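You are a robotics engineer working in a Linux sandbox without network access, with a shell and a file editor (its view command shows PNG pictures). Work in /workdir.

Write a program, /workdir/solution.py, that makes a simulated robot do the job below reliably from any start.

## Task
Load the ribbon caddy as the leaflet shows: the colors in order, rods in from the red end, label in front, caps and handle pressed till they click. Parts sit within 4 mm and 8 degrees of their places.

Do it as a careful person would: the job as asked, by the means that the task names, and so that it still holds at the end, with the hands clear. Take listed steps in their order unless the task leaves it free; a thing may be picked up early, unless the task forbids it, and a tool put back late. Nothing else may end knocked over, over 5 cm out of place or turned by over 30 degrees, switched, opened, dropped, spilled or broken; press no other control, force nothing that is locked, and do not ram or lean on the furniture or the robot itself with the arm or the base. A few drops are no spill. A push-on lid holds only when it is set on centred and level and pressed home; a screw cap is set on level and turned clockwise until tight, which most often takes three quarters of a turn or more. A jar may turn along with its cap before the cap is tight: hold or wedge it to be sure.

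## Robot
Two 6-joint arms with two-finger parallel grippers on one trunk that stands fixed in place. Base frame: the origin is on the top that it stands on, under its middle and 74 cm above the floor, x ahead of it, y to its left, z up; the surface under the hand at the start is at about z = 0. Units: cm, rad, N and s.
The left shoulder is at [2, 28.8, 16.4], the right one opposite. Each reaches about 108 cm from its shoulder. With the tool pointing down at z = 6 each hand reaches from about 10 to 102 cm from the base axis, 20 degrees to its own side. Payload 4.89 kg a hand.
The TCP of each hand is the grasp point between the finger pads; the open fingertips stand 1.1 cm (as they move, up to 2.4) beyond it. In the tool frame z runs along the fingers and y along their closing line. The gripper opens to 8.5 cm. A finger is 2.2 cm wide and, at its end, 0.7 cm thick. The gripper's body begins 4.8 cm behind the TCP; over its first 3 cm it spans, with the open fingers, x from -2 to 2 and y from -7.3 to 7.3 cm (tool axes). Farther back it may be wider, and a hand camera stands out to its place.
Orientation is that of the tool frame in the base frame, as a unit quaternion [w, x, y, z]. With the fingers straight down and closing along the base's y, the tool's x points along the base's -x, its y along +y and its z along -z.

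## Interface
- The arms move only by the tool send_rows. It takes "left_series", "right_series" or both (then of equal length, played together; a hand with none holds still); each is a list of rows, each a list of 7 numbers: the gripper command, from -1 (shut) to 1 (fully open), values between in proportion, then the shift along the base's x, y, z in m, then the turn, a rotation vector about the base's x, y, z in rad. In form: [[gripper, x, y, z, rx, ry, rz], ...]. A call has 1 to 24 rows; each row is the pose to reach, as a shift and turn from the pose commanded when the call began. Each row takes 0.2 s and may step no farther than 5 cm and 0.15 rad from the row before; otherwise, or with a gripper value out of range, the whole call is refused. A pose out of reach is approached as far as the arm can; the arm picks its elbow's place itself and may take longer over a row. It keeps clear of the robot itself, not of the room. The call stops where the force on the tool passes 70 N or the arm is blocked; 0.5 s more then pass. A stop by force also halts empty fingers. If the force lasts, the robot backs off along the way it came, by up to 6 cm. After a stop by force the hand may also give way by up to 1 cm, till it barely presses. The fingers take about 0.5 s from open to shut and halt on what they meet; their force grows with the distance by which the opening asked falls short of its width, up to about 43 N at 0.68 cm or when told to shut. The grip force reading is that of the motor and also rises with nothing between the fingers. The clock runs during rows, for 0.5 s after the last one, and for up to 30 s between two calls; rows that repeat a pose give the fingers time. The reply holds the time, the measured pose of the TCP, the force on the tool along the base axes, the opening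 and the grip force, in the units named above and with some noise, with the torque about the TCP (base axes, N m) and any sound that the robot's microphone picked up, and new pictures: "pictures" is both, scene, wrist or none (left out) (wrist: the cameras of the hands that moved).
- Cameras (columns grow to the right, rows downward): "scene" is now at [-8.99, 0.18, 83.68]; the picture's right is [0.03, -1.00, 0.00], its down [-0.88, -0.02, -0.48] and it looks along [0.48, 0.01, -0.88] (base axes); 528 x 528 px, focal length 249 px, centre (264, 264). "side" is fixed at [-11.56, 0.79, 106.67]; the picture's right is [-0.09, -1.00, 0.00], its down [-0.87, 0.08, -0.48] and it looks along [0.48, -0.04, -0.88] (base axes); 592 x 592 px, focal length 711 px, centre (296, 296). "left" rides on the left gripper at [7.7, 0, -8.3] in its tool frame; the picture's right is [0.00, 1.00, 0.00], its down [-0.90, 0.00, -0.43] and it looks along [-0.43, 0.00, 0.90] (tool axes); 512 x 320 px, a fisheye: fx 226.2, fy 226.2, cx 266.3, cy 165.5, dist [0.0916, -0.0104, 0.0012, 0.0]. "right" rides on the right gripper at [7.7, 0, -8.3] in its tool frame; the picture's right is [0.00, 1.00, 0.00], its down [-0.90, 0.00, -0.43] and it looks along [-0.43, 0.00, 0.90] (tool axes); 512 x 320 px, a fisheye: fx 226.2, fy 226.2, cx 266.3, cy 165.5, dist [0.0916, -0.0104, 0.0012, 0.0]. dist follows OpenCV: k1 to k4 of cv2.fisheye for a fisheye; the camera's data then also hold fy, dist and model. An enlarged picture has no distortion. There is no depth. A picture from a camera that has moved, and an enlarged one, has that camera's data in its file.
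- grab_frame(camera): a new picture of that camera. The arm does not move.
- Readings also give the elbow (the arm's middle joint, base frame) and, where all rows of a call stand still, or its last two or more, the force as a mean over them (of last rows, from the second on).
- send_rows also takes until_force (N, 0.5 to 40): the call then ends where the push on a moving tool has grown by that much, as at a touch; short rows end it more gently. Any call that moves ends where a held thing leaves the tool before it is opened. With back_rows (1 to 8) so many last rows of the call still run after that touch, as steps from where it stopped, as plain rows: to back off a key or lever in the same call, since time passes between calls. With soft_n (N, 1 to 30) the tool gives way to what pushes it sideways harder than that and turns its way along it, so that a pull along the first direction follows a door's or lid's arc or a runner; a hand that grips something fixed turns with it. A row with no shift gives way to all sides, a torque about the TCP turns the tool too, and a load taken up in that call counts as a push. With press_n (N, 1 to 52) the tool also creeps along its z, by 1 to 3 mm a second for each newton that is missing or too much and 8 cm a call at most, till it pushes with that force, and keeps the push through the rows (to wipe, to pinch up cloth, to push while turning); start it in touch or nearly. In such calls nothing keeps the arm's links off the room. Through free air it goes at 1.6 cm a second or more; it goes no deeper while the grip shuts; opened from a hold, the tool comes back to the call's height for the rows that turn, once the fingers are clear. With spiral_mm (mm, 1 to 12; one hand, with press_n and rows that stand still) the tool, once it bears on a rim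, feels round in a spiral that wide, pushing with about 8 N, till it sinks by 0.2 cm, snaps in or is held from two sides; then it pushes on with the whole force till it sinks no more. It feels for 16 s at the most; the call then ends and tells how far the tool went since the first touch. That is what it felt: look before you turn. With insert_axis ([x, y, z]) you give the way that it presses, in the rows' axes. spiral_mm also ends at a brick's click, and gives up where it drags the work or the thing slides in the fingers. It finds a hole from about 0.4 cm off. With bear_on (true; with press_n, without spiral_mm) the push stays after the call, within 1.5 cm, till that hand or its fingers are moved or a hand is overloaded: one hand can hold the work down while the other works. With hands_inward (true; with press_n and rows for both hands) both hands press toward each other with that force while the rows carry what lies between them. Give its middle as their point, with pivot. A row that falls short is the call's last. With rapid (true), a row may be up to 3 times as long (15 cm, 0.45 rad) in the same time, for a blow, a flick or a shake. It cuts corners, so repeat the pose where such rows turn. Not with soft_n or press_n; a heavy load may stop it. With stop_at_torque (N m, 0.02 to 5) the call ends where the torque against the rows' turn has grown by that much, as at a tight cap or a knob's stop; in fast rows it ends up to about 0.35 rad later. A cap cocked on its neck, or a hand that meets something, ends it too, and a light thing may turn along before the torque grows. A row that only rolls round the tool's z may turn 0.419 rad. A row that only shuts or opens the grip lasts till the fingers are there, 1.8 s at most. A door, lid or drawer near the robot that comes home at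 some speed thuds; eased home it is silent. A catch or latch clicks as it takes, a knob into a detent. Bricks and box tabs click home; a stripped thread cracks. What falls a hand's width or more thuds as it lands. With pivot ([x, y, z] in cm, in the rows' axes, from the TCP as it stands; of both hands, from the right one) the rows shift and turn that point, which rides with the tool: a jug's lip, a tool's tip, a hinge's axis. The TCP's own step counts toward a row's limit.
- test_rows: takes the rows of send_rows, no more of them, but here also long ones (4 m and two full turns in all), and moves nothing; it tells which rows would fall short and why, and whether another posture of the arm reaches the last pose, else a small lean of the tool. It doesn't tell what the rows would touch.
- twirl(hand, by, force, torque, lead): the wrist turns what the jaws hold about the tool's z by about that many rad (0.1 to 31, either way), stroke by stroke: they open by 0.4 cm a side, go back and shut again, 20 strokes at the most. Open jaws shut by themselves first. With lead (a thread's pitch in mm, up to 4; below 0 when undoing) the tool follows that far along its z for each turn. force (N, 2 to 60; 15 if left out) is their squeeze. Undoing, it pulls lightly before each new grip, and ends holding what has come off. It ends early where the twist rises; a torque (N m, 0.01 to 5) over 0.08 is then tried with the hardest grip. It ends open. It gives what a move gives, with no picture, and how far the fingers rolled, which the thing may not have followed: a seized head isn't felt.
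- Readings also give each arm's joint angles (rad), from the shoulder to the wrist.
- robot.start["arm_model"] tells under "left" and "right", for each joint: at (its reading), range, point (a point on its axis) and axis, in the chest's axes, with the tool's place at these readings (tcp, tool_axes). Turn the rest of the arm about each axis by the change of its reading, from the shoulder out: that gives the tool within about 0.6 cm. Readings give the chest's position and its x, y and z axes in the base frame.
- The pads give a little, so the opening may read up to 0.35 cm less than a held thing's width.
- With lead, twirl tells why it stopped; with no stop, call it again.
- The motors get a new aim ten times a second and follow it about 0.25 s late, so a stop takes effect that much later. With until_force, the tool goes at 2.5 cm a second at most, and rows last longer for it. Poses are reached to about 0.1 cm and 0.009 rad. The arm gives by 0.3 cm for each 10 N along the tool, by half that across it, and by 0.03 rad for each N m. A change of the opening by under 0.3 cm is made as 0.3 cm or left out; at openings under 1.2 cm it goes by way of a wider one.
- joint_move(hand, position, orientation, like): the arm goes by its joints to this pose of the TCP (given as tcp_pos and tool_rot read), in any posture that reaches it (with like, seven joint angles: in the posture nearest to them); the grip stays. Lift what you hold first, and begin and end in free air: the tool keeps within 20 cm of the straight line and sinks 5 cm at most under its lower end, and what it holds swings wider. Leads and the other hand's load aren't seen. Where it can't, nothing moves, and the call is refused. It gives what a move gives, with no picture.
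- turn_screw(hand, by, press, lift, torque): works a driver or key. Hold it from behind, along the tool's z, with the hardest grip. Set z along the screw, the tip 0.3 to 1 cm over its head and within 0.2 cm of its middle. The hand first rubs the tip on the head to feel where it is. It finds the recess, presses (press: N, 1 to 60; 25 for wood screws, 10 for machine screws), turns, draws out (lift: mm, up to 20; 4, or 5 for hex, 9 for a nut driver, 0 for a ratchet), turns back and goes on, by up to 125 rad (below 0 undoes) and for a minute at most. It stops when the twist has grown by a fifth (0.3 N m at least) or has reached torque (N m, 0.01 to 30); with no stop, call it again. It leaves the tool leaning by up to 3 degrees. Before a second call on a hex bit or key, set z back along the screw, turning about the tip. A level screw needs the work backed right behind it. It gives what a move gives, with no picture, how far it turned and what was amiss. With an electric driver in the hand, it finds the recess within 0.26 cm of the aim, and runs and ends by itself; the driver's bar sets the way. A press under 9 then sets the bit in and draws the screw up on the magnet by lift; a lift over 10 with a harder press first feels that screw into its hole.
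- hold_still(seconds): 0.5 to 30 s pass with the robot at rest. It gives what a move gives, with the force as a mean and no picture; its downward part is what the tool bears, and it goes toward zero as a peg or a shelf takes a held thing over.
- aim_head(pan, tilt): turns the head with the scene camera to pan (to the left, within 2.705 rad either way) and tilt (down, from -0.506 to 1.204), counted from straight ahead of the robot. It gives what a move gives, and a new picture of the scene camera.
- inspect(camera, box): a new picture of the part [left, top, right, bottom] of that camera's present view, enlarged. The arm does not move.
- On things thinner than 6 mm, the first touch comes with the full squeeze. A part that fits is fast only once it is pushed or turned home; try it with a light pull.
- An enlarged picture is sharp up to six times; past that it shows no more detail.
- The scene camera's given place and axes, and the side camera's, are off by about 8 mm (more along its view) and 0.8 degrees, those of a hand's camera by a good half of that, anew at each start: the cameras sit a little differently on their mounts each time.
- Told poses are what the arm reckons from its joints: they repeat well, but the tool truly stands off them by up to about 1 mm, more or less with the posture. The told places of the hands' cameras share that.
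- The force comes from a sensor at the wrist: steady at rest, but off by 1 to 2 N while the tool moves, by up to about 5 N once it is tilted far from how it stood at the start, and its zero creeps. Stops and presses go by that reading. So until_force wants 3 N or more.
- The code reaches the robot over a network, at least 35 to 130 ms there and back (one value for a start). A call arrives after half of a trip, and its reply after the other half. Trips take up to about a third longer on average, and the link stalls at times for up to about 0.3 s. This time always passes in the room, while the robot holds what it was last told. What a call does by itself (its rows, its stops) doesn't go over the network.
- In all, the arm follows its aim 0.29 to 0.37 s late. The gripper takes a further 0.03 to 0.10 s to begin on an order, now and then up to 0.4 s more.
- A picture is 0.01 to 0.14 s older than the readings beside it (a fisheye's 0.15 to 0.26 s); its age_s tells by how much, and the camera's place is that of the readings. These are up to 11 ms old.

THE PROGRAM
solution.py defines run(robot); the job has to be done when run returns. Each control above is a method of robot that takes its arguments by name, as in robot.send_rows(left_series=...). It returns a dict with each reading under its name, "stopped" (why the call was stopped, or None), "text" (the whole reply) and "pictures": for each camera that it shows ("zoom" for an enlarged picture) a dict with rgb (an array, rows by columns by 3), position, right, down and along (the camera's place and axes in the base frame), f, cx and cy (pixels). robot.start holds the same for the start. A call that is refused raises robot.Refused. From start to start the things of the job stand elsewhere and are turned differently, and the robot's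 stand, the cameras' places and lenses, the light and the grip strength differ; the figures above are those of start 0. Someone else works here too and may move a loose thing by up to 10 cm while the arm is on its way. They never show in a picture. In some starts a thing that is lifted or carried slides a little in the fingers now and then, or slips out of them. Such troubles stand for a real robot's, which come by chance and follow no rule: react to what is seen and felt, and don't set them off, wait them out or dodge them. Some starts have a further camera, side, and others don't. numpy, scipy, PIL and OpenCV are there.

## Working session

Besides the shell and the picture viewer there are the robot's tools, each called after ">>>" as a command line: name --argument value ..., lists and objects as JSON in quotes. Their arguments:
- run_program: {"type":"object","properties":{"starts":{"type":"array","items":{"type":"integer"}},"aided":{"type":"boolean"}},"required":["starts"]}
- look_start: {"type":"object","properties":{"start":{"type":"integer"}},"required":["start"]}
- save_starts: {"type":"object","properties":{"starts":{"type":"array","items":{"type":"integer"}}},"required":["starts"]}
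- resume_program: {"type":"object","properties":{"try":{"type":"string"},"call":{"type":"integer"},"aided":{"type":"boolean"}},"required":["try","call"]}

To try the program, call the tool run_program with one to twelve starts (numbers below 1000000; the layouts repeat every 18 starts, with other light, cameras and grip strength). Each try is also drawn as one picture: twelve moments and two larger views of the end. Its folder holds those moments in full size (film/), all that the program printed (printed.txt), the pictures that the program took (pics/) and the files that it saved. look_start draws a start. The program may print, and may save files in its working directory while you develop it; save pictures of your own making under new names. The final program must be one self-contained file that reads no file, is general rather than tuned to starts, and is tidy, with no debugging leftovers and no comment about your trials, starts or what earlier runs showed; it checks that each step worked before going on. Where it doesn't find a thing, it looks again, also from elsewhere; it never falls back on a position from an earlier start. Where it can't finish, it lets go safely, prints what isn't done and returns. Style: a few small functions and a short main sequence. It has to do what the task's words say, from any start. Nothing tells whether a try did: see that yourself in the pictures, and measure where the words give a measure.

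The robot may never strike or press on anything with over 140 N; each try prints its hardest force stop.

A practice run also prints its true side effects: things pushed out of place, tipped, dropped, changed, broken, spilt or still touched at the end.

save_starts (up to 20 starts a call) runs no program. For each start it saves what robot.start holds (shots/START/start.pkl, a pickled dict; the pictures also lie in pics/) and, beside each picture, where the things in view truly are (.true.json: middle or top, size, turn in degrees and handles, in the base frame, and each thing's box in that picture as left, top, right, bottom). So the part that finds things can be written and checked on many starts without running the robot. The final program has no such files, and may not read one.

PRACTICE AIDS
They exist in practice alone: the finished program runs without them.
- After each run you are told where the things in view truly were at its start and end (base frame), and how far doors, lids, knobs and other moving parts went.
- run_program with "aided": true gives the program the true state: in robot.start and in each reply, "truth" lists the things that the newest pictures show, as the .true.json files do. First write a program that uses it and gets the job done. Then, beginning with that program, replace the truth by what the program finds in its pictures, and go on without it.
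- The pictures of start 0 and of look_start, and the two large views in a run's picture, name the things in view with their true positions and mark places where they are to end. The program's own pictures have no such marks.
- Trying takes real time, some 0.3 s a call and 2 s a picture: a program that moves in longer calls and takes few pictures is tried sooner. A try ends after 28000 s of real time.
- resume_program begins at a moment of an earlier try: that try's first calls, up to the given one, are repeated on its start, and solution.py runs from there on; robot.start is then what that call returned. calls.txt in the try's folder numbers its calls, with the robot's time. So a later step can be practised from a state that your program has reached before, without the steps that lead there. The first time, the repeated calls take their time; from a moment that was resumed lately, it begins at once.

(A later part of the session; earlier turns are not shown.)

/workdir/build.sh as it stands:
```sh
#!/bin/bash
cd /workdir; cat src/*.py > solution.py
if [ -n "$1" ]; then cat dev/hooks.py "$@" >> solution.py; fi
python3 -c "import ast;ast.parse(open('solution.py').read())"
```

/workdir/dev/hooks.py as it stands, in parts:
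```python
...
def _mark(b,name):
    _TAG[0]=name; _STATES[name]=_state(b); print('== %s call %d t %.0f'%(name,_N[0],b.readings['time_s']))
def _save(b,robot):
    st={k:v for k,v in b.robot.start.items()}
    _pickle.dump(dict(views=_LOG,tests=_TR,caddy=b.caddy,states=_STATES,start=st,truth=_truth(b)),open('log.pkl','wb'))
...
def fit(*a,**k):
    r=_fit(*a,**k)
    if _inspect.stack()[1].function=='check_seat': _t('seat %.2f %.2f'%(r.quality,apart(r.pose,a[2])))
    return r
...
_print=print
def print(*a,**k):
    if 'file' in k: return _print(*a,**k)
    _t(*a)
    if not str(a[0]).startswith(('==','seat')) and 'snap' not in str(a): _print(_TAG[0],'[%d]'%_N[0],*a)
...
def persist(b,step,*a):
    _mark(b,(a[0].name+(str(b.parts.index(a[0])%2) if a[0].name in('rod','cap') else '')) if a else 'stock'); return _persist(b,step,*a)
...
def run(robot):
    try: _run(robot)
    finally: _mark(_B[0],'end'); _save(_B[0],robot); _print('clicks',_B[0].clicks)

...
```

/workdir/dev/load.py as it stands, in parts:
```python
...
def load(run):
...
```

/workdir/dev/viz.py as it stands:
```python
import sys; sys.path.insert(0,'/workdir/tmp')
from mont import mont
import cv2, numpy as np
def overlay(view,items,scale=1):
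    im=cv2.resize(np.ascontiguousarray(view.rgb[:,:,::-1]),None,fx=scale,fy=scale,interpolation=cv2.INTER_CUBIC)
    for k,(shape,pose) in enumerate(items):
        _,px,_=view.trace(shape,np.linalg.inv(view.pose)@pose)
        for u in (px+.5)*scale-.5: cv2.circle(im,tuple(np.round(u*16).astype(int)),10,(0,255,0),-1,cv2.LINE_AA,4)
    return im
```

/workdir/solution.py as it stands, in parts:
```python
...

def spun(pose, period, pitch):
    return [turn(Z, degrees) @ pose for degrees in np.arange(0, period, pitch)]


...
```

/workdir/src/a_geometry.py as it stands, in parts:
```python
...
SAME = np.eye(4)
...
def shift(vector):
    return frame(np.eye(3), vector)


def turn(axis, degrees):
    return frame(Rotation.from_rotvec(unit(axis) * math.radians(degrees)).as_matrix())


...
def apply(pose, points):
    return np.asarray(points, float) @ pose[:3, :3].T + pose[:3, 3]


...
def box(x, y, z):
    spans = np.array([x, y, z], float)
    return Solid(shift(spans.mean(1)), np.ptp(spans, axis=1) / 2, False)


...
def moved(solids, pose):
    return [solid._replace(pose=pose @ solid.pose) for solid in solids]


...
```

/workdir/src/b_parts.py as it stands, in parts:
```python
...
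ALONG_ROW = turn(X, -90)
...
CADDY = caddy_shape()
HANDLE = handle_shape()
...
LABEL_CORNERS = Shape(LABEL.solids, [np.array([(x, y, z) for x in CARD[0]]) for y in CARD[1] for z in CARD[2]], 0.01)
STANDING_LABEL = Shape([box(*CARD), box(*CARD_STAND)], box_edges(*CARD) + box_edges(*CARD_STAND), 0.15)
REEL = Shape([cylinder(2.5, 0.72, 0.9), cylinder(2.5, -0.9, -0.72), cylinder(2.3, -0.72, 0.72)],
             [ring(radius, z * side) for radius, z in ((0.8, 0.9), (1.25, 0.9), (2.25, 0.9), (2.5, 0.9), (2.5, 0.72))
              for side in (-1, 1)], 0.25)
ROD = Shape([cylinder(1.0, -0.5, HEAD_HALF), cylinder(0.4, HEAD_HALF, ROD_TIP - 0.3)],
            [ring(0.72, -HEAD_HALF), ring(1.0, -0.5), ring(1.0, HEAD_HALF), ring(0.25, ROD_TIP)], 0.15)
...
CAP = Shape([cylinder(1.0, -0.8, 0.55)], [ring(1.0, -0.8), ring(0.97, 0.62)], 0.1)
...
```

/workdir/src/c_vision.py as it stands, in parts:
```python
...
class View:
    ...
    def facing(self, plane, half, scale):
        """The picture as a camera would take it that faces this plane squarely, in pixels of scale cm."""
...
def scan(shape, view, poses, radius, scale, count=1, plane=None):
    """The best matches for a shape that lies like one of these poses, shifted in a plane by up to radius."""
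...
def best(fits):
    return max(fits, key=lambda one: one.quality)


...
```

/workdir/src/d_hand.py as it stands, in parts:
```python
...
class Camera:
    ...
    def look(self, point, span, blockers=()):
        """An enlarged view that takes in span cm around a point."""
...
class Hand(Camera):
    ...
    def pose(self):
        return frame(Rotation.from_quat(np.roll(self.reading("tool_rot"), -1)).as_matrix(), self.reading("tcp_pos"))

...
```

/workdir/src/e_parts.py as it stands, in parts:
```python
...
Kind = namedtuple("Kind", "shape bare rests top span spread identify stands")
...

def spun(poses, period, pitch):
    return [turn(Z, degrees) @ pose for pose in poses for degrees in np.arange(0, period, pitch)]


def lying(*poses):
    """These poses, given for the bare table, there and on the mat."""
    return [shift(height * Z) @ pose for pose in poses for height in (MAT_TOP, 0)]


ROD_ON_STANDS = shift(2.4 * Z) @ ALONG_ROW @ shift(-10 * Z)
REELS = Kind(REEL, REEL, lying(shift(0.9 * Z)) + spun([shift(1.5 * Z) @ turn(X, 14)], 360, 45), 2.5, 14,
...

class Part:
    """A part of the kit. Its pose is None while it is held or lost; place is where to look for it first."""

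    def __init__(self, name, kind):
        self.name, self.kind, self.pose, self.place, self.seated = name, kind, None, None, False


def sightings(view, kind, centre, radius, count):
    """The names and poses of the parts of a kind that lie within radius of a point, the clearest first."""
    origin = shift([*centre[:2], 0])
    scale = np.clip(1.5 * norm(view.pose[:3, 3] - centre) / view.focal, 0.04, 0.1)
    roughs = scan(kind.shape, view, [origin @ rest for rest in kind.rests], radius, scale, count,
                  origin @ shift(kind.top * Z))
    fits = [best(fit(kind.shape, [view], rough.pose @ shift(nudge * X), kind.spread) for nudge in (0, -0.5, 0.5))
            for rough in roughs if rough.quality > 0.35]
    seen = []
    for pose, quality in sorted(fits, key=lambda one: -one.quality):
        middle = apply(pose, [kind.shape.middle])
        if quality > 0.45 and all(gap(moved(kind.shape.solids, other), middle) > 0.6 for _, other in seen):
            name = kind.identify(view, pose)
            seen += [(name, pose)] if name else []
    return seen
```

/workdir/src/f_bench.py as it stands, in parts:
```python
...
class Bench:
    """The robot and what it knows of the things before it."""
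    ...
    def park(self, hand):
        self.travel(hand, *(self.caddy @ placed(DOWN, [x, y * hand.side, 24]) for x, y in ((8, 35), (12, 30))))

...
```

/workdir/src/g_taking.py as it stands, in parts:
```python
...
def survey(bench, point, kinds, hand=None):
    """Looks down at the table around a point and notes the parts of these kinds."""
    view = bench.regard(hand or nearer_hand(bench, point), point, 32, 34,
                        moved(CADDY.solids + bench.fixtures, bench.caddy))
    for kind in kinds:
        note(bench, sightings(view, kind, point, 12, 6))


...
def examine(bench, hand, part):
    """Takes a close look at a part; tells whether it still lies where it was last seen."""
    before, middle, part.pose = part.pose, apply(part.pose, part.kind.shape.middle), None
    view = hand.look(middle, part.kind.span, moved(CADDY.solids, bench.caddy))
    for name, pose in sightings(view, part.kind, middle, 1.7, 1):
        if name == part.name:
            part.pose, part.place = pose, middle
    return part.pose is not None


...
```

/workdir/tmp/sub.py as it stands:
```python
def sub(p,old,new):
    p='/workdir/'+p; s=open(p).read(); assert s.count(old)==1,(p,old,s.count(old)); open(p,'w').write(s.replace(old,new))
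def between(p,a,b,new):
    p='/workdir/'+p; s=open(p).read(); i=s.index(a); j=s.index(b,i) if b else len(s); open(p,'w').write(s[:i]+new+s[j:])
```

```bash
cd /workdir && ./build.sh dev/full.py && cat tmp/ev_all.py && cat dev/dry.py && cat dev/hooks.py
```

```text
# sightings of one kind on all logged survey / examine views against the truth
exec(open('/workdir/dev/load.py').read())
import multiprocessing as mp
KIND={'reel':REELS,'cap':CAPS,'label':LABELS,'rod':RODS,'handle':HANDLES}; key=sys.argv[1]; tag=sys.argv[2]; kind=KIND[key]
def mine(t): 
    n=t['name']; return {'reel':'reel' in n,'cap':n.endswith('cap'),'label':'label' in n,'rod':'headed' in n,'handle':'handle' in n}[key]
def one(run):
    L=load(run); out=[]; errs=[]
    for i,d in enumerate(L['views']):
        if d['tag']!=tag: continue
        if tag=='examine' and key not in d['step']: continue
        if tag=='regard' and (abs(d['point'][2]-2)>.3): continue
        T=[t for t in d['truth'] if mine(t)]; r,n=(12,6) if tag=='regard' else (1.7,1)
        S=sightings(d['view'],kind,d['point'],r,n); got=set()
        for name,P in S:
            m=apply(P,kind.shape.middle*(key=='rod')); j=min(range(len(T)),key=lambda j:norm(m-T[j]['centre'])) if T else None
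            e=m-T[j]['centre'] if T else 99*X
            if norm(e[:2])>1.5 or name.split()[0] not in T[j]['name']: out.append('%s v%d FALSE %s %s'%(run,i,name,m.round(1)))
            else:
                got.add(j); errs.append(e)
                if norm(e)>(.4 if tag=='examine' else 1): out.append('%s v%d off %s %s at %s'%(run,i,name,e.round(2),T[j]['centre']))
        for j,t in enumerate(T):
            if j not in got and t['centre'][2]<2.85 and np.abs(np.subtract(t['centre'],d['point'])[:2]).max()<r-(3 if tag=='regard' else .2): out.append('%s v%d miss %s %s %s'%(run,i,t['name'],t['centre'],(t['centre']-d['point']).round(1)[:2]))
    return out,errs
if __name__=='__main__':
    R=mp.Pool(2).map(one,sys.argv[3:]); E=np.array(sum((r[1] for r in R),[]))
    for l in sum((r[0] for r in R),[])[:30]: print(l)
    print(len(E),E.mean(0),E.std(0),np.abs(E).max(0))
# dry run of the whole job on the kinematic stand-in; vision is replaced by the model
exec(open('/workdir/dev/load.py').read()); exec(open('/workdir/dev/fake.py').read())
import time
Fake.Refused=KeyError
def reelpose(t,c):
    P=shift(t['centre'])
    if t['tilt']>3:
        l=np.subtract(t['centre'],c[:3,3]); d=np.array([np.sign(l[0])*(l[0]<-15 or l[0]>10.5),np.sign(l[1])*(abs(l[1])>29),0.]); d=unit(d+[0,1e-3*l[1],0]); P=P@turn(np.cross(Z,d),t['tilt'])
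    return P
def setup(k):
    b,T=fake_bench(k)
    for r in b.reels:
        t=[t for t in T if t['name'].startswith(r.name.split()[0]+' satin')]
        if t: r.pose=reelpose(t[0],b.caddy)
    for p,t in zip(b.rods,[t for t in T if 'headed' in t['name']]): p.pose=shift(t['centre'])@ALONG_ROW@shift(-10.4*Z)
    for p,t in zip(b.caps,[t for t in T if 'cap' in t['name'].split()]): p.pose=shift(t['centre'])
    for t in T:
        if 'label' in t['name']: b.label.pose=shift(t['centre'])
        if 'handle' in t['name']: b.handle.pose=shift(t['centre'])@(turn(Z,t['yaw']+90) if t['tilt']<45 else turn(Z,-3)@turn(Y,90))
    for p in b.parts:
        if p.pose is not None: p.place=apply(p.pose,p.kind.shape.middle)
    for h in b.hands: b.park(h)
    return b,T
examine=lambda *a:True
check_load=lambda *a,**k:None
sight_cap=lambda *a:None
caddy_moved=lambda h:False
def check_seat(hand,part,shape,seat,*a): part.pose,part.seated=seat,True
Camera.look=lambda *a,**k:None
def relocate(b,h): b.regard(h,apply(b.caddy,4*Z),28,30,[])
locate=lambda shape,view,guess,*a,**k:Fit(guess,1)
sight_rod=lambda h:h.caddy
sight_tip=lambda *a:0*Z
def press(b,*a): b.clicks+=1
def search(b,p): raise Trouble('lost '+p.name)
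_grasp=Hand.grasp
def grasp(s,part,pose,width):
    s.tmp=1.4 if part.name=='handle' and abs((inv(s.pose)@pose)[1,0])<.7 else width; s.hold=True; _grasp(s,part,pose,width); s.hold=False
Hand.grasp=grasp
_f=Hand.fingers
Hand.fingers=lambda s,w:_f(s,s.tmp if w==0 and (s.load or getattr(s,'hold',0)) else w)
_sd=set_down
def set_down(b,h,**k):
    print('   set down',h.load.name); h.push=lambda g,*a:h.move(shift(-3*Z)@h.pose); _sd(b,h,**k); del h.push
def job(b):
    if os.environ.get('LATE'):
        for i,r in enumerate(b.reels): r.pose,r.seated=b.caddy@shift([ROW_X if i<5 else -ROW_X,(i%5-2)*3.3,ROD_Z])@ALONG_ROW,True
    todo=[(seat_reel,r) for r in b.reels]+[(seat_rod,r) for r in sorted(b.rods,key=lambda r:-r.place[0])]+[(seat_cap,c) for c in b.caps]+[(seat_handle,b.handle),(seat_label,b.label)]
    for step,p in todo:
        if p.seated: continue
        if p.pose is None: print('   missing',p.name); p.seated=True; continue
        at=p.pose[:2,3].round(1); t0=time.time()
        for n in range(2):
            try: step(b,p); break
            except Trouble as e:
                import traceback; print('  ',p.name,at,'FAIL',e,[f.name for f in traceback.extract_tb(e.__traceback__)][1:])
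        else:
            p.pose=None; p.seated=True
            for h in b.hands:
                h.load=None; h.lift(10)
        if time.time()-t0>8: print('  ',p.name,at,'%.0fs'%(time.time()-t0))
if __name__=='__main__':
  for k in map(int,sys.argv[1:]):
    b,T=setup(k); t0=time.time(); print('layout',k,b.caddy[:2,3]); job(b)

# ================= development hooks
import pickle as _pickle, inspect as _inspect, traceback as _tb
_TR=[]; _LOG=[]; _TAG=['']; _N=[0]; _B=[None]
np.set_printoptions(precision=2,suppress=True,linewidth=200)
_look=Camera.look
def _truth(b):
    T=b.readings.get('truth'); return T['things'] if isinstance(T,dict) else T
def _look2(self,point,span,blockers=()):
    v=_look(self,point,span,blockers); b=self.bench
    _LOG.append(dict(tag=_inspect.stack()[1].function,step=_TAG[0],call=_N[0],cam=self.name,rgb=v.rgb,pose=v.pose,focal=v.focal,centre=v.centre,blockers=[tuple(x) for x in v.blockers],point=np.array(point),
        truth=_truth(b),tools={h.name:h.pose for h in b.hands},grips={h.name:h.grip for h in b.hands},openings={h.name:h.reading('opening') for h in b.hands},caddy=getattr(self,'caddy',None),time=b.readings['time_s'],corr=self.correction,white=self.white))
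    return v
Camera.look=_look2
_call=Bench.call
def _call2(self,control,**k):
    _N[0]+=1; _B[0]=self
    r=_call(self,control,**k)
    if control=='test_rows' and 'fall short' in r['text']:
        h=self.left if 'left_series' in k else self.right
        _TR.append(dict(call=_N[0],hand=h.name,q=h.reading('joint angles'),pose=h.pose,rows=list(k.values())[0],text=r['text'],other=self.other(h).reading('joint angles')))
    snd=[(a,r[a]) for a in r if 'sound' in a or 'heard' in a]
    if snd: print('  [%d] sound'%_N[0],snd)
    if r.get('stopped') and 'as much as' not in r['stopped']: print('  [%d] stopped'%_N[0],r['stopped'])
    return r
Bench.call=_call2
def _state(b):
    return dict(caddy=b.caddy,fixtures=[tuple(x) for x in b.fixtures],parts=[(p.pose,p.place,p.seated) for p in b.parts],call=_N[0],
        hands=[dict(correction=h.correction,white=h.white,caddy=h.caddy,width=h.width,grip=h.grip,held_width=h.held_width,picked_at=h.picked_at,mount=h.mount,load=b.parts.index(h.load) if h.load else None) for h in b.hands])
_STATES={}
def _mark(b,name):
    _TAG[0]=name; _STATES[name]=_state(b); print('== %s call %d t %.0f'%(name,_N[0],b.readings['time_s']))
def _save(b,robot):
    st={k:v for k,v in b.robot.start.items()}
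    _pickle.dump(dict(views=_LOG,tests=_TR,caddy=b.caddy,states=_STATES,start=st,truth=_truth(b)),open('log.pkl','wb'))
def _wrap(name,after):
    f=globals()[name]
    def g(*a,**k):
        r=f(*a,**k); after(r,*a,**k); return r
    globals()[name]=g
_OUT=open('trace.txt','w')
def _t(*a): print('[%d]'%_N[0],*a,file=_OUT,flush=True)
_cl=check_load
def check_load(hand,*a,**k):
    g=hand.grip; r=_cl(hand,*a,**k); _t('load',hand.name,'moved',(hand.grip-g)[:3,3],np.degrees(rotvec(hand.grip@inv(g))),'at',hand.grip[:3,3]); return r
_sc=sight_cap
def sight_cap(hand):
    g=hand.grip; _sc(hand); _t('load cap moved',(hand.grip-g)[:3,3])
_push=Hand.push
def _push2(self,goal,*a,**k):
    r=_push(self,goal,*a,**k); _t('push',self.name,_inspect.stack()[1].function,'left %.2f'%r,'F',np.array(self.reading('wrist_force'))); return r
Hand.push=_push2
_wrap('refit_caddy',lambda r,v,g:_t('caddy %.2f'%r.quality,(r.pose-g)[:3,3],'%.2f'%np.degrees(rotvec(r.pose@inv(g))[2])))
_fit=fit
def fit(*a,**k):
    r=_fit(*a,**k)
    if _inspect.stack()[1].function=='check_seat': _t('seat %.2f %.2f'%(r.quality,apart(r.pose,a[2])))
    return r
_wrap('sight_tip',lambda r,*a:_t('tip',r))
_wrap('locate',lambda r,s,v,g,*a,**k:_t('locate',[n for n,x in globals().items() if x is s][0],'%.2f'%r.quality,(r.pose-g)[:3,3]))
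_wrap('take_stock',lambda r,b:_t('missing',[p.name for p in b.parts if p.pose is None]))
_print=print
def print(*a,**k):
    if 'file' in k: return _print(*a,**k)
    _t(*a)
    if not str(a[0]).startswith(('==','seat')) and 'snap' not in str(a): _print(_TAG[0],'[%d]'%_N[0],*a)
_persist=persist
def persist(b,step,*a):
    _mark(b,(a[0].name+(str(b.parts.index(a[0])%2) if a[0].name in('rod','cap') else '')) if a else 'stock'); return _persist(b,step,*a)
_run=run
def run(robot):
    try: _run(robot)
    finally: _mark(_B[0],'end'); _save(_B[0],robot); _print('clicks',_B[0].clicks)

_RESUME=None
def _bench(robot,run,name):
    """restore the state of an earlier run"""
    L=_pickle.load(open('/workdir/runs/%s/log.pkl'%run,'rb')); now=dict(robot.start)
    class R:
        start=L['start']
        def __getattr__(s,a): return getattr(robot,a)
    b=Bench(R()); b.readings.update(now); S=L['states'][name]
    b.caddy=S['caddy']; b.fixtures=[Solid(*x) for x in S['fixtures']]
    for p,(a,c,d) in zip(b.parts,S['parts']): p.pose,p.place,p.seated=a,c,d
    for h,s in zip(b.hands,S['hands']):
        for k,v in s.items(): setattr(h,k,v if k!='load' or v is None else b.parts[v])
    _N[0]=S['call']; return b
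```

```bash
cd /workdir && R=$(cd runs; ls -d 034_*); for k in handle rod cap; do for t in examine regard; do echo "--- $k $t"; timeout 250 python3 tmp/ev_all.py $k $t $R 2>&1 | tail -14; done; done
```

```text
--- handle examine
034_start10 v97 off handle [-0.12  0.02 -0.4 ] at [44.7, 2.3, 1.5]
034_start14 v97 off handle [-0.01  0.24 -0.57] at [44.7, 2.3, 1.5]
034_start16 v97 off handle [-0.09  0.16 -0.65] at [44.7, 2.3, 1.5]
034_start20 v95 off handle [-0.05  0.07 -0.41] at [44.7, 2.3, 1.5]
034_start8 v96 off handle [-0.15  0.22 -1.43] at [44.7, 2.3, 1.5]
034_start9 v97 off handle [-0.11  0.16 -0.71] at [44.7, 2.3, 1.5]
7 [-0.079  0.152 -0.643] [0.047 0.073 0.348] [0.151 0.237 1.434]
--- handle regard
--- rod examine
034_start16 v73 off rod [-0.14  0.55 -0.69] at [23.6, 2.1, 2.4]
034_start16 v80 off rod [-0.05  0.45 -0.95] at [20.3, 2.1, 2.7]
034_start17 v73 off rod [-0.16  0.5  -0.67] at [23.6, 2.1, 2.4]
034_start17 v79 off rod [-0.07  0.44 -0.97] at [20.3, 2.1, 2.7]
034_start19 v77 off rod [-0.08  0.61 -0.72] at [23.6, 2.1, 2.4]
034_start19 v85 off rod [ 0.01  0.62 -0.66] at [20.1, 2.1, 2.4]
034_start20 v73 off rod [-0.08  0.55 -0.77] at [23.6, 2.1, 2.4]
034_start20 v79 off rod [ 0.02  0.56 -0.67] at [20.1, 2.1, 2.4]
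034_start33 v106 off rod [-0.14  0.6  -0.69] at [23.6, 2.1, 2.4]
034_start33 v113 off rod [-0.13  0.24 -0.51] at [20.3, 2.1, 2.7]
034_start8 v73 off rod [-0.07  0.33 -0.25] at [23.6, 2.1, 2.4]
034_start8 v79 off rod [-0.15  0.45 -0.96] at [20.5, 2.1, 2.7]
034_start9 v80 off rod [-0.07  0.57 -0.66] at [20.1, 2.1, 2.4]
20 [-0.084  0.464 -0.65 ] [0.065 0.127 0.246] [0.198 0.616 0.974]
--- rod regard
--- cap examine
034_start19 v97 miss white rod cap [23.0, 21.8, 1.6] [-0.1 -0.1]
13 [ 0.005  0.028 -0.035] [0.055 0.049 0.013] [0.133 0.135 0.059]
--- cap regard
Still running in the background as job /tmp/bash_jobs.1000/bc04910b770b (pid 10022).
```

```bash
cd /workdir && kill -- -$(cat /tmp/bash_jobs.1000/bc04910b770b/pid) 2>/dev/null; cat dev/load.py; cat > tmp/ev_h.py <<'E'
exec(open('/workdir/dev/load.py').read())
import multiprocessing as mp,time
def one(run):
    L=load(run); out=[]
    for i,d in enumerate(L['views']):
        T=[t for t in d['truth'] if 'handle' in t['name']]
        if not T or T[0]['centre'][2]>3: continue
        t=T[0]
        if d['tag']=='regard' and abs(d['point'][2]-2)<.3 and np.abs(np.subtract(t['centre'],d['point'])[:2]).max()<6: r=12
        elif d['tag']=='examine' and 'handle' in d['step']: r=1.7
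        else: continue
        v=d['view']; s='%s v%d %s '%(run[4:],i,d['tag'][:3])
        origin=shift([*d['point'][:2],0]); scale=np.clip(1.5*norm(v.pose[:3,3]-d['point'])/v.focal,.04,.1)
        for rest in lying(shift(0.7*Z),shift(.8*Z)@turn(Y,90)):
            ro=scan(HANDLE,v,[origin@p for p in spun([rest],180,3)],r,scale,1,origin@shift(2.2*Z))[0]
            f=best(fit(HANDLE,[v],ro.pose@shift(n*X),[.3,.5,.3,.02,.001,.02]) for n in (0,-.5,.5))
            s+='| %.2f %.2f %s'%(ro.quality,f.quality,(f.pose[:3,3]-t['centre']).round(1))
        out.append(s)
    return out
if __name__=='__main__':
    for r in mp.Pool(2).map(one,sys.argv[1:]): print('\n'.join(r))
E
time python3 tmp/ev_h.py $(cd runs; ls -d 034_*)
```

```text
import sys,pickle,glob,os
sys.path.insert(0,'/workdir/dev'); sys.path.insert(0,'/workdir/tmp')
exec(''.join(open(f).read() for f in sorted(glob.glob('/workdir/src/*.py'))))
from viz import overlay, mont
np.set_printoptions(precision=3,suppress=True,linewidth=200)
def load(run):
    L=pickle.load(open(f'/workdir/runs/{run}/log.pkl','rb'))
    for d in L['views']:
        d['view']=View(d['rgb'],d['pose'],d['focal'],d['centre'],[Solid(*b) for b in d['blockers']])
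    W={}
    for d in L['views']:
        if 'white' in d: d['view'].white=d['white']
        elif d['cam']!='scene' and d['tag']!='calibrate' and 'black reel' in L['states']:
            h=d['cam']
            if h not in W:
                S=L['states']['black reel']; corr=S['hands'][h=='right']['correction']
                wall = apply(S['caddy'] @ shift([0, WALL_OUT - 0.5, WALL_TOP]), np.linspace(-6.5 * X, 6.5 * X))
                W[h]=np.nanmedian([e['view'].colour(apply(e['pose']@inv(e['pose']@corr),wall)) for e in L['views'] if e['tag']=='calibrate' and e['cam']==h],axis=0)
            d['view'].white=W[h]
    return L
def recal(L):
    for h in('left','right'):
        V=[d['view'] for d in L['views'] if d['tag'] in('calibrate','cal') and d['cam']==h]
        if not V: continue
        c,s=solve_mount(V,L['caddy'])
        for d in L['views']:
            if d['cam']==h and d['tag'] not in('calibrate','cal'): d['view'].pose=d['view'].pose@inv(d['corr'])@c
def true_of(d,key):
    return [t for t in (d['truth'] or []) if key in t['name']]
start10 v21 reg | 0.61 0.59 [-0.  -0.1 -0.1]| 0.53 0.57 [ 0.3 -0.5 -1.5]| 0.51 0.00 [2.4 4.7 0.1]| 0.52 0.00 [ 1.1 11.2 -0.7]
start10 v97 exa | 0.68 0.68 [-0.1  0.  -0.4]| 0.62 0.64 [-0.2  0.1 -0.9]| 0.49 0.30 [-1.7  0.1 -0.6]| 0.49 0.56 [-0.5  0.1 -1. ]
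start12 v21 reg | 0.62 0.60 [-0.   0.  -0.1]| 0.56 0.60 [-0.   0.  -0.1]| 0.65 0.00 [ 1.3 -1.5  0.1]| 0.58 0.00 [ 1.8 -1.5 -0.7]
start14 v21 reg | 0.60 0.61 [ 0.1  0.1 -0.1]| 0.54 0.61 [ 0.1  0.1 -0.1]| 0.50 0.28 [0.  8.9 0.2]| 0.49 0.40 [ 5.8  8.6 -0.7]
start14 v97 exa | 0.68 0.60 [-0.   0.2 -0.6]| 0.65 0.54 [-0.1  0.3 -1.3]| 0.48 0.40 [ 0.6 -1.  -0.4]| 0.50 0.44 [ 0.5 -0.9 -1.2]
start16 v21 reg | 0.62 0.58 [-0.   0.  -0.1]| 0.53 0.56 [ 0.2  0.1 -0.1]| 0.61 0.00 [1.3 5.6 0.1]| 0.58 0.00 [ 1.8  5.6 -0.7]
start16 v97 exa | 0.69 0.64 [-0.1  0.2 -0.7]| 0.68 0.55 [-0.2  0.3 -1.5]| 0.53 0.42 [ 1.2 -1.1 -0.2]| 0.50 0.41 [ 1.1 -1.  -1.2]
start17 v21 reg | 0.63 0.66 [-0.   0.  -0.1]| 0.55 0.61 [ 5.6 -8.1 -0.8]| 0.52 0.00 [ 1.4 -9.6  0.1]| 0.52 0.00 [  3.  -11.1  -0.7]
start19 v21 reg | 0.60 0.64 [ 0.1  0.1 -0.1]| 0.54 0.64 [ 0.1  0.1 -0.1]| 0.53 0.00 [1.4 5.2 0.1]| 0.54 0.00 [ 1.3  5.1 -0.7]
start19 v102 exa | 0.67 0.66 [-0.   0.2 -0.3]| 0.62 0.61 [-0.2  0.2 -0.9]| 0.43 0.53 [ 1.3 -0.1 -1.1]| 0.46 0.46 [ 0.5  0.2 -0.8]
start20 v21 reg | 0.61 0.64 [ 0.1  0.  -0.1]| 0.53 0.62 [ 0.4 -0.3 -1.1]| 0.54 0.00 [ 1.4 -6.   0.1]| 0.56 0.00 [ 1.1 11.1 -0.7]
start20 v95 exa | 0.68 0.67 [-0.   0.1 -0.4]| 0.62 0.65 [-0.2  0.1 -0.9]| 0.50 0.45 [ 1.4 -1.1  0.3]| 0.51 0.46 [ 1.2 -1.  -0.2]
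start21 v21 reg | 0.63 0.64 [ 0.1  0.  -0.1]| 0.57 0.63 [ 0.1  0.  -0.1]| 0.57 0.20 [ 2.3 -8.8  0.6]| 0.57 0.00 [  2.8 -10.2  -0.7]
start33 v21 reg | 0.57 0.62 [-0.  0. -0.]| 0.51 0.63 [ 6.3 -4.2 -1. ]| 0.53 0.70 [ 1.2 10.9  0.1]| 0.55 0.00 [ 1.3  0.9 -0.7]
start33 v61 reg | 0.58 0.63 [-0.  0. -0.]| 0.53 0.00 [ 1.3  1.6 -0.8]| 0.54 0.00 [ 2.4 -9.5  0.1]| 0.52 0.58 [  2.8 -11.   -0.2]
start36 v21 reg | 0.61 0.63 [ 0.1 -0.  -0.1]| 0.55 0.63 [ 0.1 -0.  -0.1]| 0.59 0.00 [1.3 4.7 0.1]| 0.58 0.00 [ 1.7  4.7 -0.7]
start8 v21 reg | 0.60 0.62 [-0.   0.  -0.1]| 0.57 0.00 [ 1.3  8.6 -0.8]| 0.61 0.00 [1.3 4.8 0.1]| 0.54 0.48 [ 4.7 -7.9 -0.1]
start8 v96 exa | 0.66 0.61 [-0.1  0.2 -0.7]| 0.67 0.60 [-0.2  0.2 -1.4]| 0.51 0.24 [-1.4 -0.1 -0.8]| 0.49 0.43 [-0.2 -1.1 -0.5]
start9 v21 reg | 0.61 0.61 [-0.   0.1 -0.1]| 0.55 0.61 [-0.   0.1 -0.1]| 0.57 0.56 [ 1.5 11.4 -0. ]| 0.55 0.00 [ 0.9 10.8 -0.7]
start9 v97 exa | 0.68 0.63 [-0.1  0.2 -0.7]| 0.66 0.58 [-0.2  0.2 -1.5]| 0.48 0.31 [-1.7  0.   0.6]| 0.52 0.23 [-1.6 -0.9 -0.8]
real	0m35.686s
user	1m5.301s
sys	0m3.231s
```

```bash
cd /workdir && cat tmp/sub.py && cat dev/lab1.py && python3 - <<'E'
exec(open('/workdir/tmp/sub.py').read())
p='src/e_parts.py'
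between(p,'ROD_ON_STANDS =','class Part:','''REELS = Kind(REEL, REEL, [lying(shift(0.9 * Z)) + spun(shift(1.5 * Z) @ turn(X, 14), 360, 45)], 2.5, 14,
             [0.5, 0.5, 0.4, 0.15, 0.15, 0.001], name_reel, [])
CAPS = Kind(CAP, CAP, [lying(shift(0.8 * Z))], 2.2, 10, [0.5, 0.5, 0.05, 0.01, 0.01, 0.001], name_cap, [])
RODS = Kind(ROD, ROD, [spun(shift(2.4 * Z) @ ALONG_ROW @ shift(-10 * Z), 360, 3)], 2.4, 30,
            [0.5, 0.5, 0.1, 0.01, 0.01, 0.03], name_rod, [box((-0.9, 0.9), (-0.3, 1.6), (4, 17))])
HANDLES = Kind(HANDLE, HANDLE, [spun(rest, 180, 3) for rest in lying(shift(0.7 * Z), shift(0.8 * Z) @ turn(Y, 90))],
               2.2, 28, [0.3, 0.5, 0.3, 0.01, 0.003, 0.02], name_handle, [])
LABELS = Kind(STANDING_LABEL, LABEL_CORNERS, [spun(shift(2.8 * Z), 180, 6)], 3.5, 14,
              [0.5, 0.5, 0.1, 0.01, 0.02, 0.05], name_label, [])


''')
sub(p,'''def spun(poses, period, pitch):
    return [turn(Z, degrees) @ pose for pose in poses for degrees in np.arange(0, period, pitch)]''','''def spun(pose, period, pitch):
    return [turn(Z, degrees) @ pose for degrees in np.arange(0, period, pitch)]''')
sub(p,'''    roughs = scan(kind.shape, view, [origin @ rest for rest in kind.rests], radius, scale, count,
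                  origin @ shift(kind.top * Z))
    fits = [best(fit(kind.shape, [view], rough.pose @ shift(nudge * X), kind.spread) for nudge in (0, -0.5, 0.5))
            for rough in roughs if rough.quality > 0.35]
''','''    roughs = [rough for rests in kind.rests for rough in scan(
        kind.shape, view, [origin @ rest for rest in rests], radius, scale, max(1, count // len(kind.rests)),
        origin @ shift(kind.top * Z))]
    fits = [best(fit(kind.shape, [view], rough.pose @ shift(nudge * X), kind.spread, axes=SAME)
                 for nudge in (0, -0.5, 0.5)) for rough in roughs if rough.quality > 0.35]
''')
E
sed -n 55,105p src/e_parts.py
```

```text
def sub(p,old,new):
    p='/workdir/'+p; s=open(p).read(); assert s.count(old)==1,(p,old,s.count(old)); open(p,'w').write(s.replace(old,new))
def between(p,a,b,new):
    p='/workdir/'+p; s=open(p).read(); i=s.index(a); j=s.index(b,i) if b else len(s); open(p,'w').write(s[:i]+new+s[j:])

def run(robot):
    b=Bench(robot); h=b.right; A=h.arm
    rod=shift([15,-13.4,2.35])@ALONG_ROW
    h.move(placed(DOWN,[30,-20,20]))
    def room(pose):
        wrist = apply(pose, -WRIST * Z) - A.points[0]
        bearing = math.atan2(wrist[1], wrist[0]) + math.acos(min(1,A.offset / norm(wrist[:2])))
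        hinge = np.array([math.cos(bearing), math.sin(bearing), 0])
        return norm(wrist[:2]),norm(np.cross(wrist - A.link * unit(np.cross(hinge, pose[:3, 2])), hinge))
    for lean in (22,25,28):
        for roll in (0,-5,-10,-15,-20,-25):
            site = pointing(-Z, -rod[:3, 2], apply(rod, -1.1*Z)) @ turn(X, roll); g=pinch(site,lean,2,1.3-abs(roll)/45)
            r=b.call('test_rows',**h.series([raised(g,20),g@shift(-7*Z),g]))
            _print(lean,roll,'%.1f %.1f'%room(g),r['text'][:130])
    return is_pale(top) and top[2] > 0.7


def spun(pose, period, pitch):
    return [turn(Z, degrees) @ pose for degrees in np.arange(0, period, pitch)]


def lying(*poses):
    """These poses, given for the bare table, there and on the mat."""
    return [shift(height * Z) @ pose for pose in poses for height in (MAT_TOP, 0)]


REELS = Kind(REEL, REEL, [lying(shift(0.9 * Z)) + spun(shift(1.5 * Z) @ turn(X, 14), 360, 45)], 2.5, 14,
             [0.5, 0.5, 0.4, 0.15, 0.15, 0.001], name_reel, [])
CAPS = Kind(CAP, CAP, [lying(shift(0.8 * Z))], 2.2, 10, [0.5, 0.5, 0.05, 0.01, 0.01, 0.001], name_cap, [])
RODS = Kind(ROD, ROD, [spun(shift(2.4 * Z) @ ALONG_ROW @ shift(-10 * Z), 360, 3)], 2.4, 30,
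            [0.5, 0.5, 0.1, 0.01, 0.01, 0.03], name_rod, [box((-0.9, 0.9), (-0.3, 1.6), (4, 17))])
HANDLES = Kind(HANDLE, HANDLE, [spun(rest, 180, 3) for rest in lying(shift(0.7 * Z), shift(0.8 * Z) @ turn(Y, 90))],
               2.2, 28, [0.3, 0.5, 0.3, 0.01, 0.003, 0.02], name_handle, [])
LABELS = Kind(STANDING_LABEL, LABEL_CORNERS, [spun(shift(2.8 * Z), 180, 6)], 3.5, 14,
              [0.5, 0.5, 0.1, 0.01, 0.02, 0.05], name_label, [])


class Part:
    """A part of the kit. Its pose is None while it is held or lost; place is where to look for it first."""

    def __init__(self, name, kind):
        self.name, self.kind, self.pose, self.place, self.seated = name, kind, None, None, False


def sightings(view, kind, centre, radius, count):
    """The names and poses of the parts of a kind that lie within radius of a point, the clearest first."""
    origin = shift([*centre[:2], 0])
    scale = np.clip(1.5 * norm(view.pose[:3, 3] - centre) / view.focal, 0.04, 0.1)
    roughs = [rough for rests in kind.rests for rough in scan(
        kind.shape, view, [origin @ rest for rest in rests], radius, scale, max(1, count // len(kind.rests)),
        origin @ shift(kind.top * Z))]
    fits = [best(fit(kind.shape, [view], rough.pose @ shift(nudge * X), kind.spread, axes=SAME)
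                 for nudge in (0, -0.5, 0.5)) for rough in roughs if rough.quality > 0.35]
    seen = []
    for pose, quality in sorted(fits, key=lambda one: -one.quality):
        middle = apply(pose, [kind.shape.middle])
        if quality > 0.45 and all(gap(moved(kind.shape.solids, other), middle) > 0.6 for _, other in seen):
            name = kind.identify(view, pose)
            seen += [(name, pose)] if name else []
    return seen
```

```bash
cd /workdir && python3 - <<'E'
exec(open('/workdir/tmp/sub.py').read())
sub('src/g_taking.py','''    before, middle, part.pose = part.pose, apply(part.pose, part.kind.shape.middle), None
    view = hand.look(middle, part.kind.span, moved(CADDY.solids, bench.caddy))
    for name, pose in sightings(view, part.kind, middle, 1.7, 1):
''','''    kind, middle = part.kind, apply(part.pose, part.kind.shape.middle)
    if kind is HANDLES:  # Its height and attitude show well only from above.
        rest = shift(-middle * (1, 1, 0)) @ part.pose
        kind = kind._replace(rests=[[rest]], spread=[0.3, 0.5, 0.01, 0.001, 0.001, 0.02])
    view, part.pose = hand.look(middle, kind.span, moved(CADDY.solids, bench.caddy)), None
    for name, pose in sightings(view, kind, middle, 1.7, 1):
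''')
E
cat > dev/lab1.py <<'E'
def run(robot):
    b=Bench(robot); _B[0]=b
    try:
        persist(b,take_stock)
        _mark(b,'handle')
        _print('leaflet',b.fixtures[-1].pose@shift([-6,0,-15]), 'handle',b.handle.pose is not None and inv(b.caddy)@b.handle.pose)
        for h in b.hands:
            survey(b,apply(b.caddy,[12,0,2]),[HANDLES],h)
            _print('handle',b.handle.pose is not None and inv(b.caddy)@b.handle.pose)
            h.look(apply(b.caddy,[13,0,2]),12)
            b.park(h)
    finally: _mark(b,'end'); _save(b,robot)
E
./build.sh dev/lab1.py
```

```text
(no output)
```

>>> run_program --starts '[13,31]' --aided true

```text
start 13: the program ran to its end; ended at 157 s after 84 calls; force stops 0; side effects: none; picture: runs/036_start13/film.png
truly, at the start (base frame, cm): purple satin reel middle [33.0, -24.7, 1.7], turned -90.0 degrees; blue satin reel middle [35.3, 8.5, 1.7], turned -171.0 degrees; green satin reel middle [17.4, -35.0, 1.5], turned -78.0 degrees; yellow satin reel middle [45.1, 10.7, 1.7], turned -95.0 degrees; black satin reel middle [42.0, -24.2, 1.7], turned -90.0 degrees; white satin reel middle [32.5, 16.3, 1.7], turned -21.0 degrees; pink satin reel middle [42.4, -40.5, 1.5], turned -63.0 degrees; red satin reel middle [44.1, 21.2, 1.7], turned -52.0 degrees; orange satin reel middle [40.6, -32.3, 1.7], turned 67.0 degrees; brown satin reel middle [17.0, 25.6, 1.3], turned 22.0 degrees; red headed rod middle [23.6, -7.9, 2.4], turned -180.0 degrees; red headed rod middle [20.0, -7.9, 2.4], turned -180.0 degrees; caddy label middle [23.0, -25.2, 2.8], turned -90.0 degrees; white rod cap middle [23.0, 7.3, 1.6], turned -90.0 degrees; white rod cap middle [23.0, 11.8, 1.6], turned -90.0 degrees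; caddy handle middle [47.7, -8.2, 0.8], turned -93.0 degrees
truly, at the end (base frame, cm): purple satin reel middle [33.0, -24.7, 1.7], turned -90.0 degrees; blue satin reel middle [35.3, 8.5, 1.7], turned -171.0 degrees; green satin reel middle [17.4, -35.0, 1.5], turned -78.0 degrees; yellow satin reel middle [45.1, 10.7, 1.7], turned -95.0 degrees; black satin reel middle [42.0, -24.2, 1.7], turned -90.0 degrees; white satin reel middle [32.5, 16.3, 1.7], turned -21.0 degrees; pink satin reel middle [42.4, -40.5, 1.5], turned -63.0 degrees; red satin reel middle [44.1, 21.2, 1.7], turned -52.0 degrees; orange satin reel middle [40.6, -32.3, 1.7], turned 67.0 degrees; brown satin reel middle [17.0, 25.6, 1.3], turned 22.0 degrees; red headed rod middle [23.6, -7.9, 2.4], turned -180.0 degrees; red headed rod middle [20.0, -7.9, 2.4], turned -180.0 degrees; caddy label middle [23.0, -25.2, 2.8], turned -90.0 degrees; white rod cap middle [23.0, 7.3, 1.6], turned -90.0 degrees; white rod cap middle [23.0, 11.8, 1.6], turned -90.0 degrees; caddy handle middle [47.7, -8.2, 0.8], turned -93.0 degrees
leaflet [[ 0.87  0.    0.5  14.58]
 [-0.    1.    0.   -0.03]
 [-0.5  -0.    0.87  0.67]
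 [ 0.    0.    0.    1.  ]] handle [[-1.   -0.05  0.   13.24]
 [ 0.05 -1.    0.   -0.52]
 [-0.    0.    1.    0.62]
 [ 0.    0.    0.    1.  ]]
handle [[ 0.   -0.06 -1.   13.21]
 [-0.   -1.    0.06 -0.46]
 [-1.    0.   -0.    0.68]
 [ 0.    0.    0.    1.  ]]
handle [[ 0.   -0.06 -1.   13.2 ]
 [-0.   -1.    0.06 -0.46]
 [-1.    0.   -0.    0.79]
 [ 0.    0.    0.    1.  ]]

start 31: the program ran to its end; ended at 158 s after 84 calls; force stops 0; side effects: none; picture: runs/036_start31/film.png
truly, at the start (base frame, cm): purple satin reel middle [33.0, -24.7, 1.7], turned -90.0 degrees; blue satin reel middle [35.3, 8.5, 1.7], turned -171.0 degrees; green satin reel middle [17.4, -35.0, 1.5], turned -78.0 degrees; yellow satin reel middle [45.1, 10.7, 1.7], turned -95.0 degrees; black satin reel middle [42.0, -24.2, 1.7], turned -90.0 degrees; white satin reel middle [32.5, 16.3, 1.7], turned -21.0 degrees; pink satin reel middle [42.4, -40.5, 1.5], turned -63.0 degrees; red satin reel middle [44.1, 21.2, 1.7], turned -52.0 degrees; orange satin reel middle [40.6, -32.3, 1.7], turned 67.0 degrees; brown satin reel middle [17.0, 25.6, 1.3], turned 22.0 degrees; red headed rod middle [23.6, -7.9, 2.4], turned -180.0 degrees; red headed rod middle [20.0, -7.9, 2.4], turned -180.0 degrees; caddy label middle [23.0, -25.2, 2.8], turned -90.0 degrees; white rod cap middle [23.0, 7.3, 1.6], turned -90.0 degrees; white rod cap middle [23.0, 11.8, 1.6], turned -90.0 degrees; caddy handle middle [47.7, -8.2, 0.8], turned -93.0 degrees
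truly, at the end (base frame, cm): purple satin reel middle [33.0, -24.7, 1.7], turned -90.0 degrees; blue satin reel middle [35.3, 8.5, 1.7], turned -171.0 degrees; green satin reel middle [17.4, -35.0, 1.5], turned -78.0 degrees; yellow satin reel middle [45.1, 10.7, 1.7], turned -95.0 degrees; black satin reel middle [42.0, -24.2, 1.7], turned -90.0 degrees; white satin reel middle [32.5, 16.3, 1.7], turned -21.0 degrees; pink satin reel middle [42.4, -40.5, 1.5], turned -63.0 degrees; red satin reel middle [44.1, 21.2, 1.7], turned -52.0 degrees; orange satin reel middle [40.6, -32.3, 1.7], turned 67.0 degrees; brown satin reel middle [17.0, 25.6, 1.3], turned 22.0 degrees; red headed rod middle [23.6, -7.9, 2.4], turned -180.0 degrees; red headed rod middle [20.0, -7.9, 2.4], turned -180.0 degrees; caddy label middle [23.0, -25.2, 2.8], turned -90.0 degrees; white rod cap middle [23.0, 7.3, 1.6], turned -90.0 degrees; white rod cap middle [23.0, 11.8, 1.6], turned -90.0 degrees; caddy handle middle [47.7, -8.2, 0.8], turned -93.0 degrees
leaflet [[ 0.87 -0.    0.5  14.57]
 [-0.    1.    0.   -0.04]
 [-0.5  -0.    0.87  0.73]
 [ 0.    0.    0.    1.  ]] handle [[-1.   -0.05  0.   13.29]
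 [ 0.05 -1.   -0.   -0.48]
 [ 0.   -0.    1.    0.59]
 [ 0.    0.    0.    1.  ]]
handle [[ 0.   -0.05 -1.   13.2 ]
 [-0.   -1.    0.05 -0.48]
 [-1.    0.   -0.    0.68]
 [ 0.    0.    0.    1.  ]]
handle [[-1.   -0.05 -0.   13.08]
 [ 0.05 -1.   -0.   -0.49]
 [-0.   -0.    1.    0.55]
 [ 0.    0.    0.    1.  ]]
```

```bash
cd /workdir && cat tmp/v.py; python3 - <<'E'
exec(open('/workdir/dev/load.py').read())
L=load('036_start13'); print(len(L['views']))
V=L['views']
im=np.hstack([cv2.resize(V[i]['rgb'],(700,700)) for i in (-1,-2)])
cv2.imwrite('tmp/a.png',im[...,::-1])
E
```

```text
exec(open('/workdir/dev/load.py').read())
L=load(sys.argv[1]); V=L['views']; idx=eval(sys.argv[2]) if len(sys.argv)>2 else range(len(V))
ims=[]
for i in idx:
    im=cv2.resize(np.ascontiguousarray(V[i]['rgb'][:,:,::-1]),(480,480),interpolation=cv2.INTER_AREA); cv2.putText(im,'%d %s %s'%(i,V[i]['tag'],V[i]['cam']),(4,16),0,.5,(0,255,0),1); ims.append(im)
while len(ims)%3: ims.append(ims[0]*0)
cv2.imwrite('tmp/a.png',np.vstack([np.hstack(ims[k:k+3]) for k in range(0,len(ims),3)]))
print(len(V),V[0]['rgb'].shape)
26
```

View /workdir/tmp/a.png

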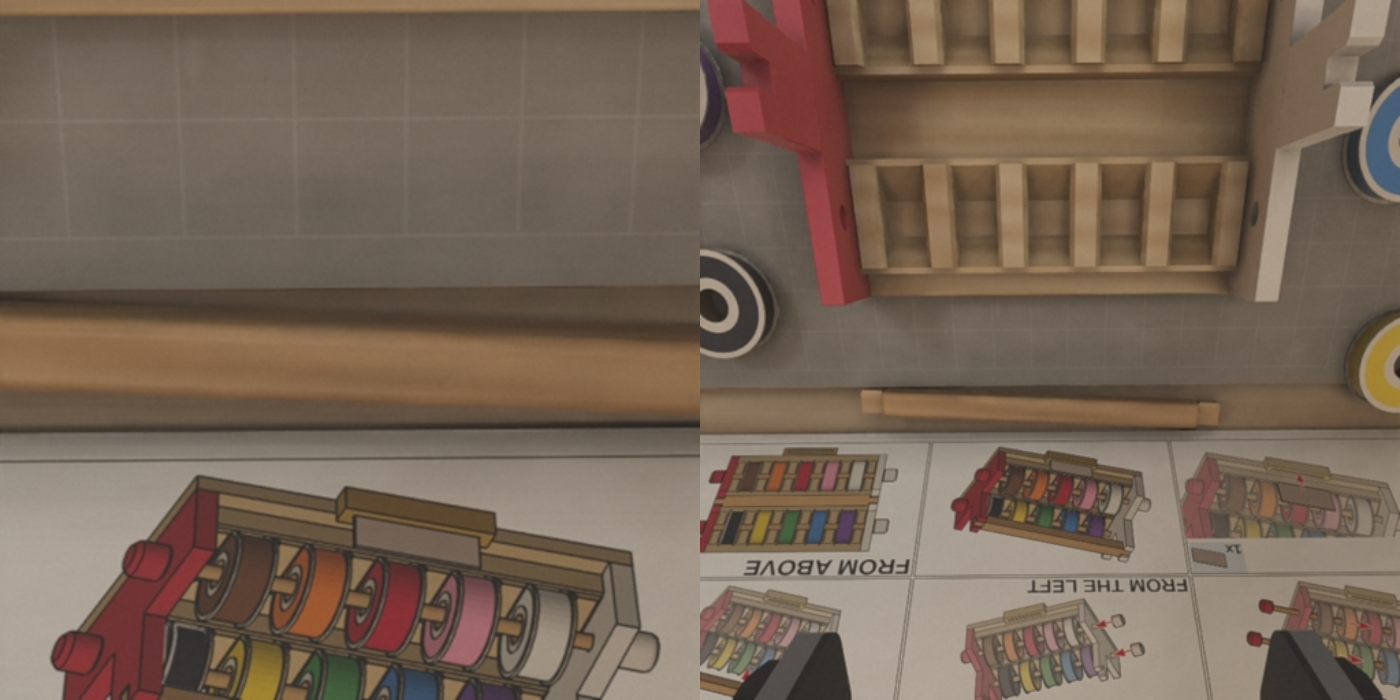

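```bash
cd /workdir && python3 - <<'E'
exec(open('/workdir/dev/load.py').read())
ims=[]
for run,idx in (('036_start13',(-2,-4)),('036_start31',(-2,-4))):
  L=load(run); V=L['views']
  for i in idx:
    v=V[i]['view']; P=shift([47.7,-8.2,1.6])@turn(Z,-3+90)
    f=v.facing(P,11.5,0.016); n=f.rgb.shape[0]; ims.append(f.rgb[n//2-100:n//2+100])
cv2.imwrite('tmp/a.png',np.vstack(ims)[...,::-1])
print([t for t in V[-1]['truth'] if 'handle' in t['name']])
E
```

```text
[{'name': 'caddy handle', 'centre': [47.7, -8.2, 0.8], 'size': [19.7, 1.6, 1.4], 'yaw': -93.0, 'tilt': 90, 'foot_top_z': [0.0, 1.6]}]
```

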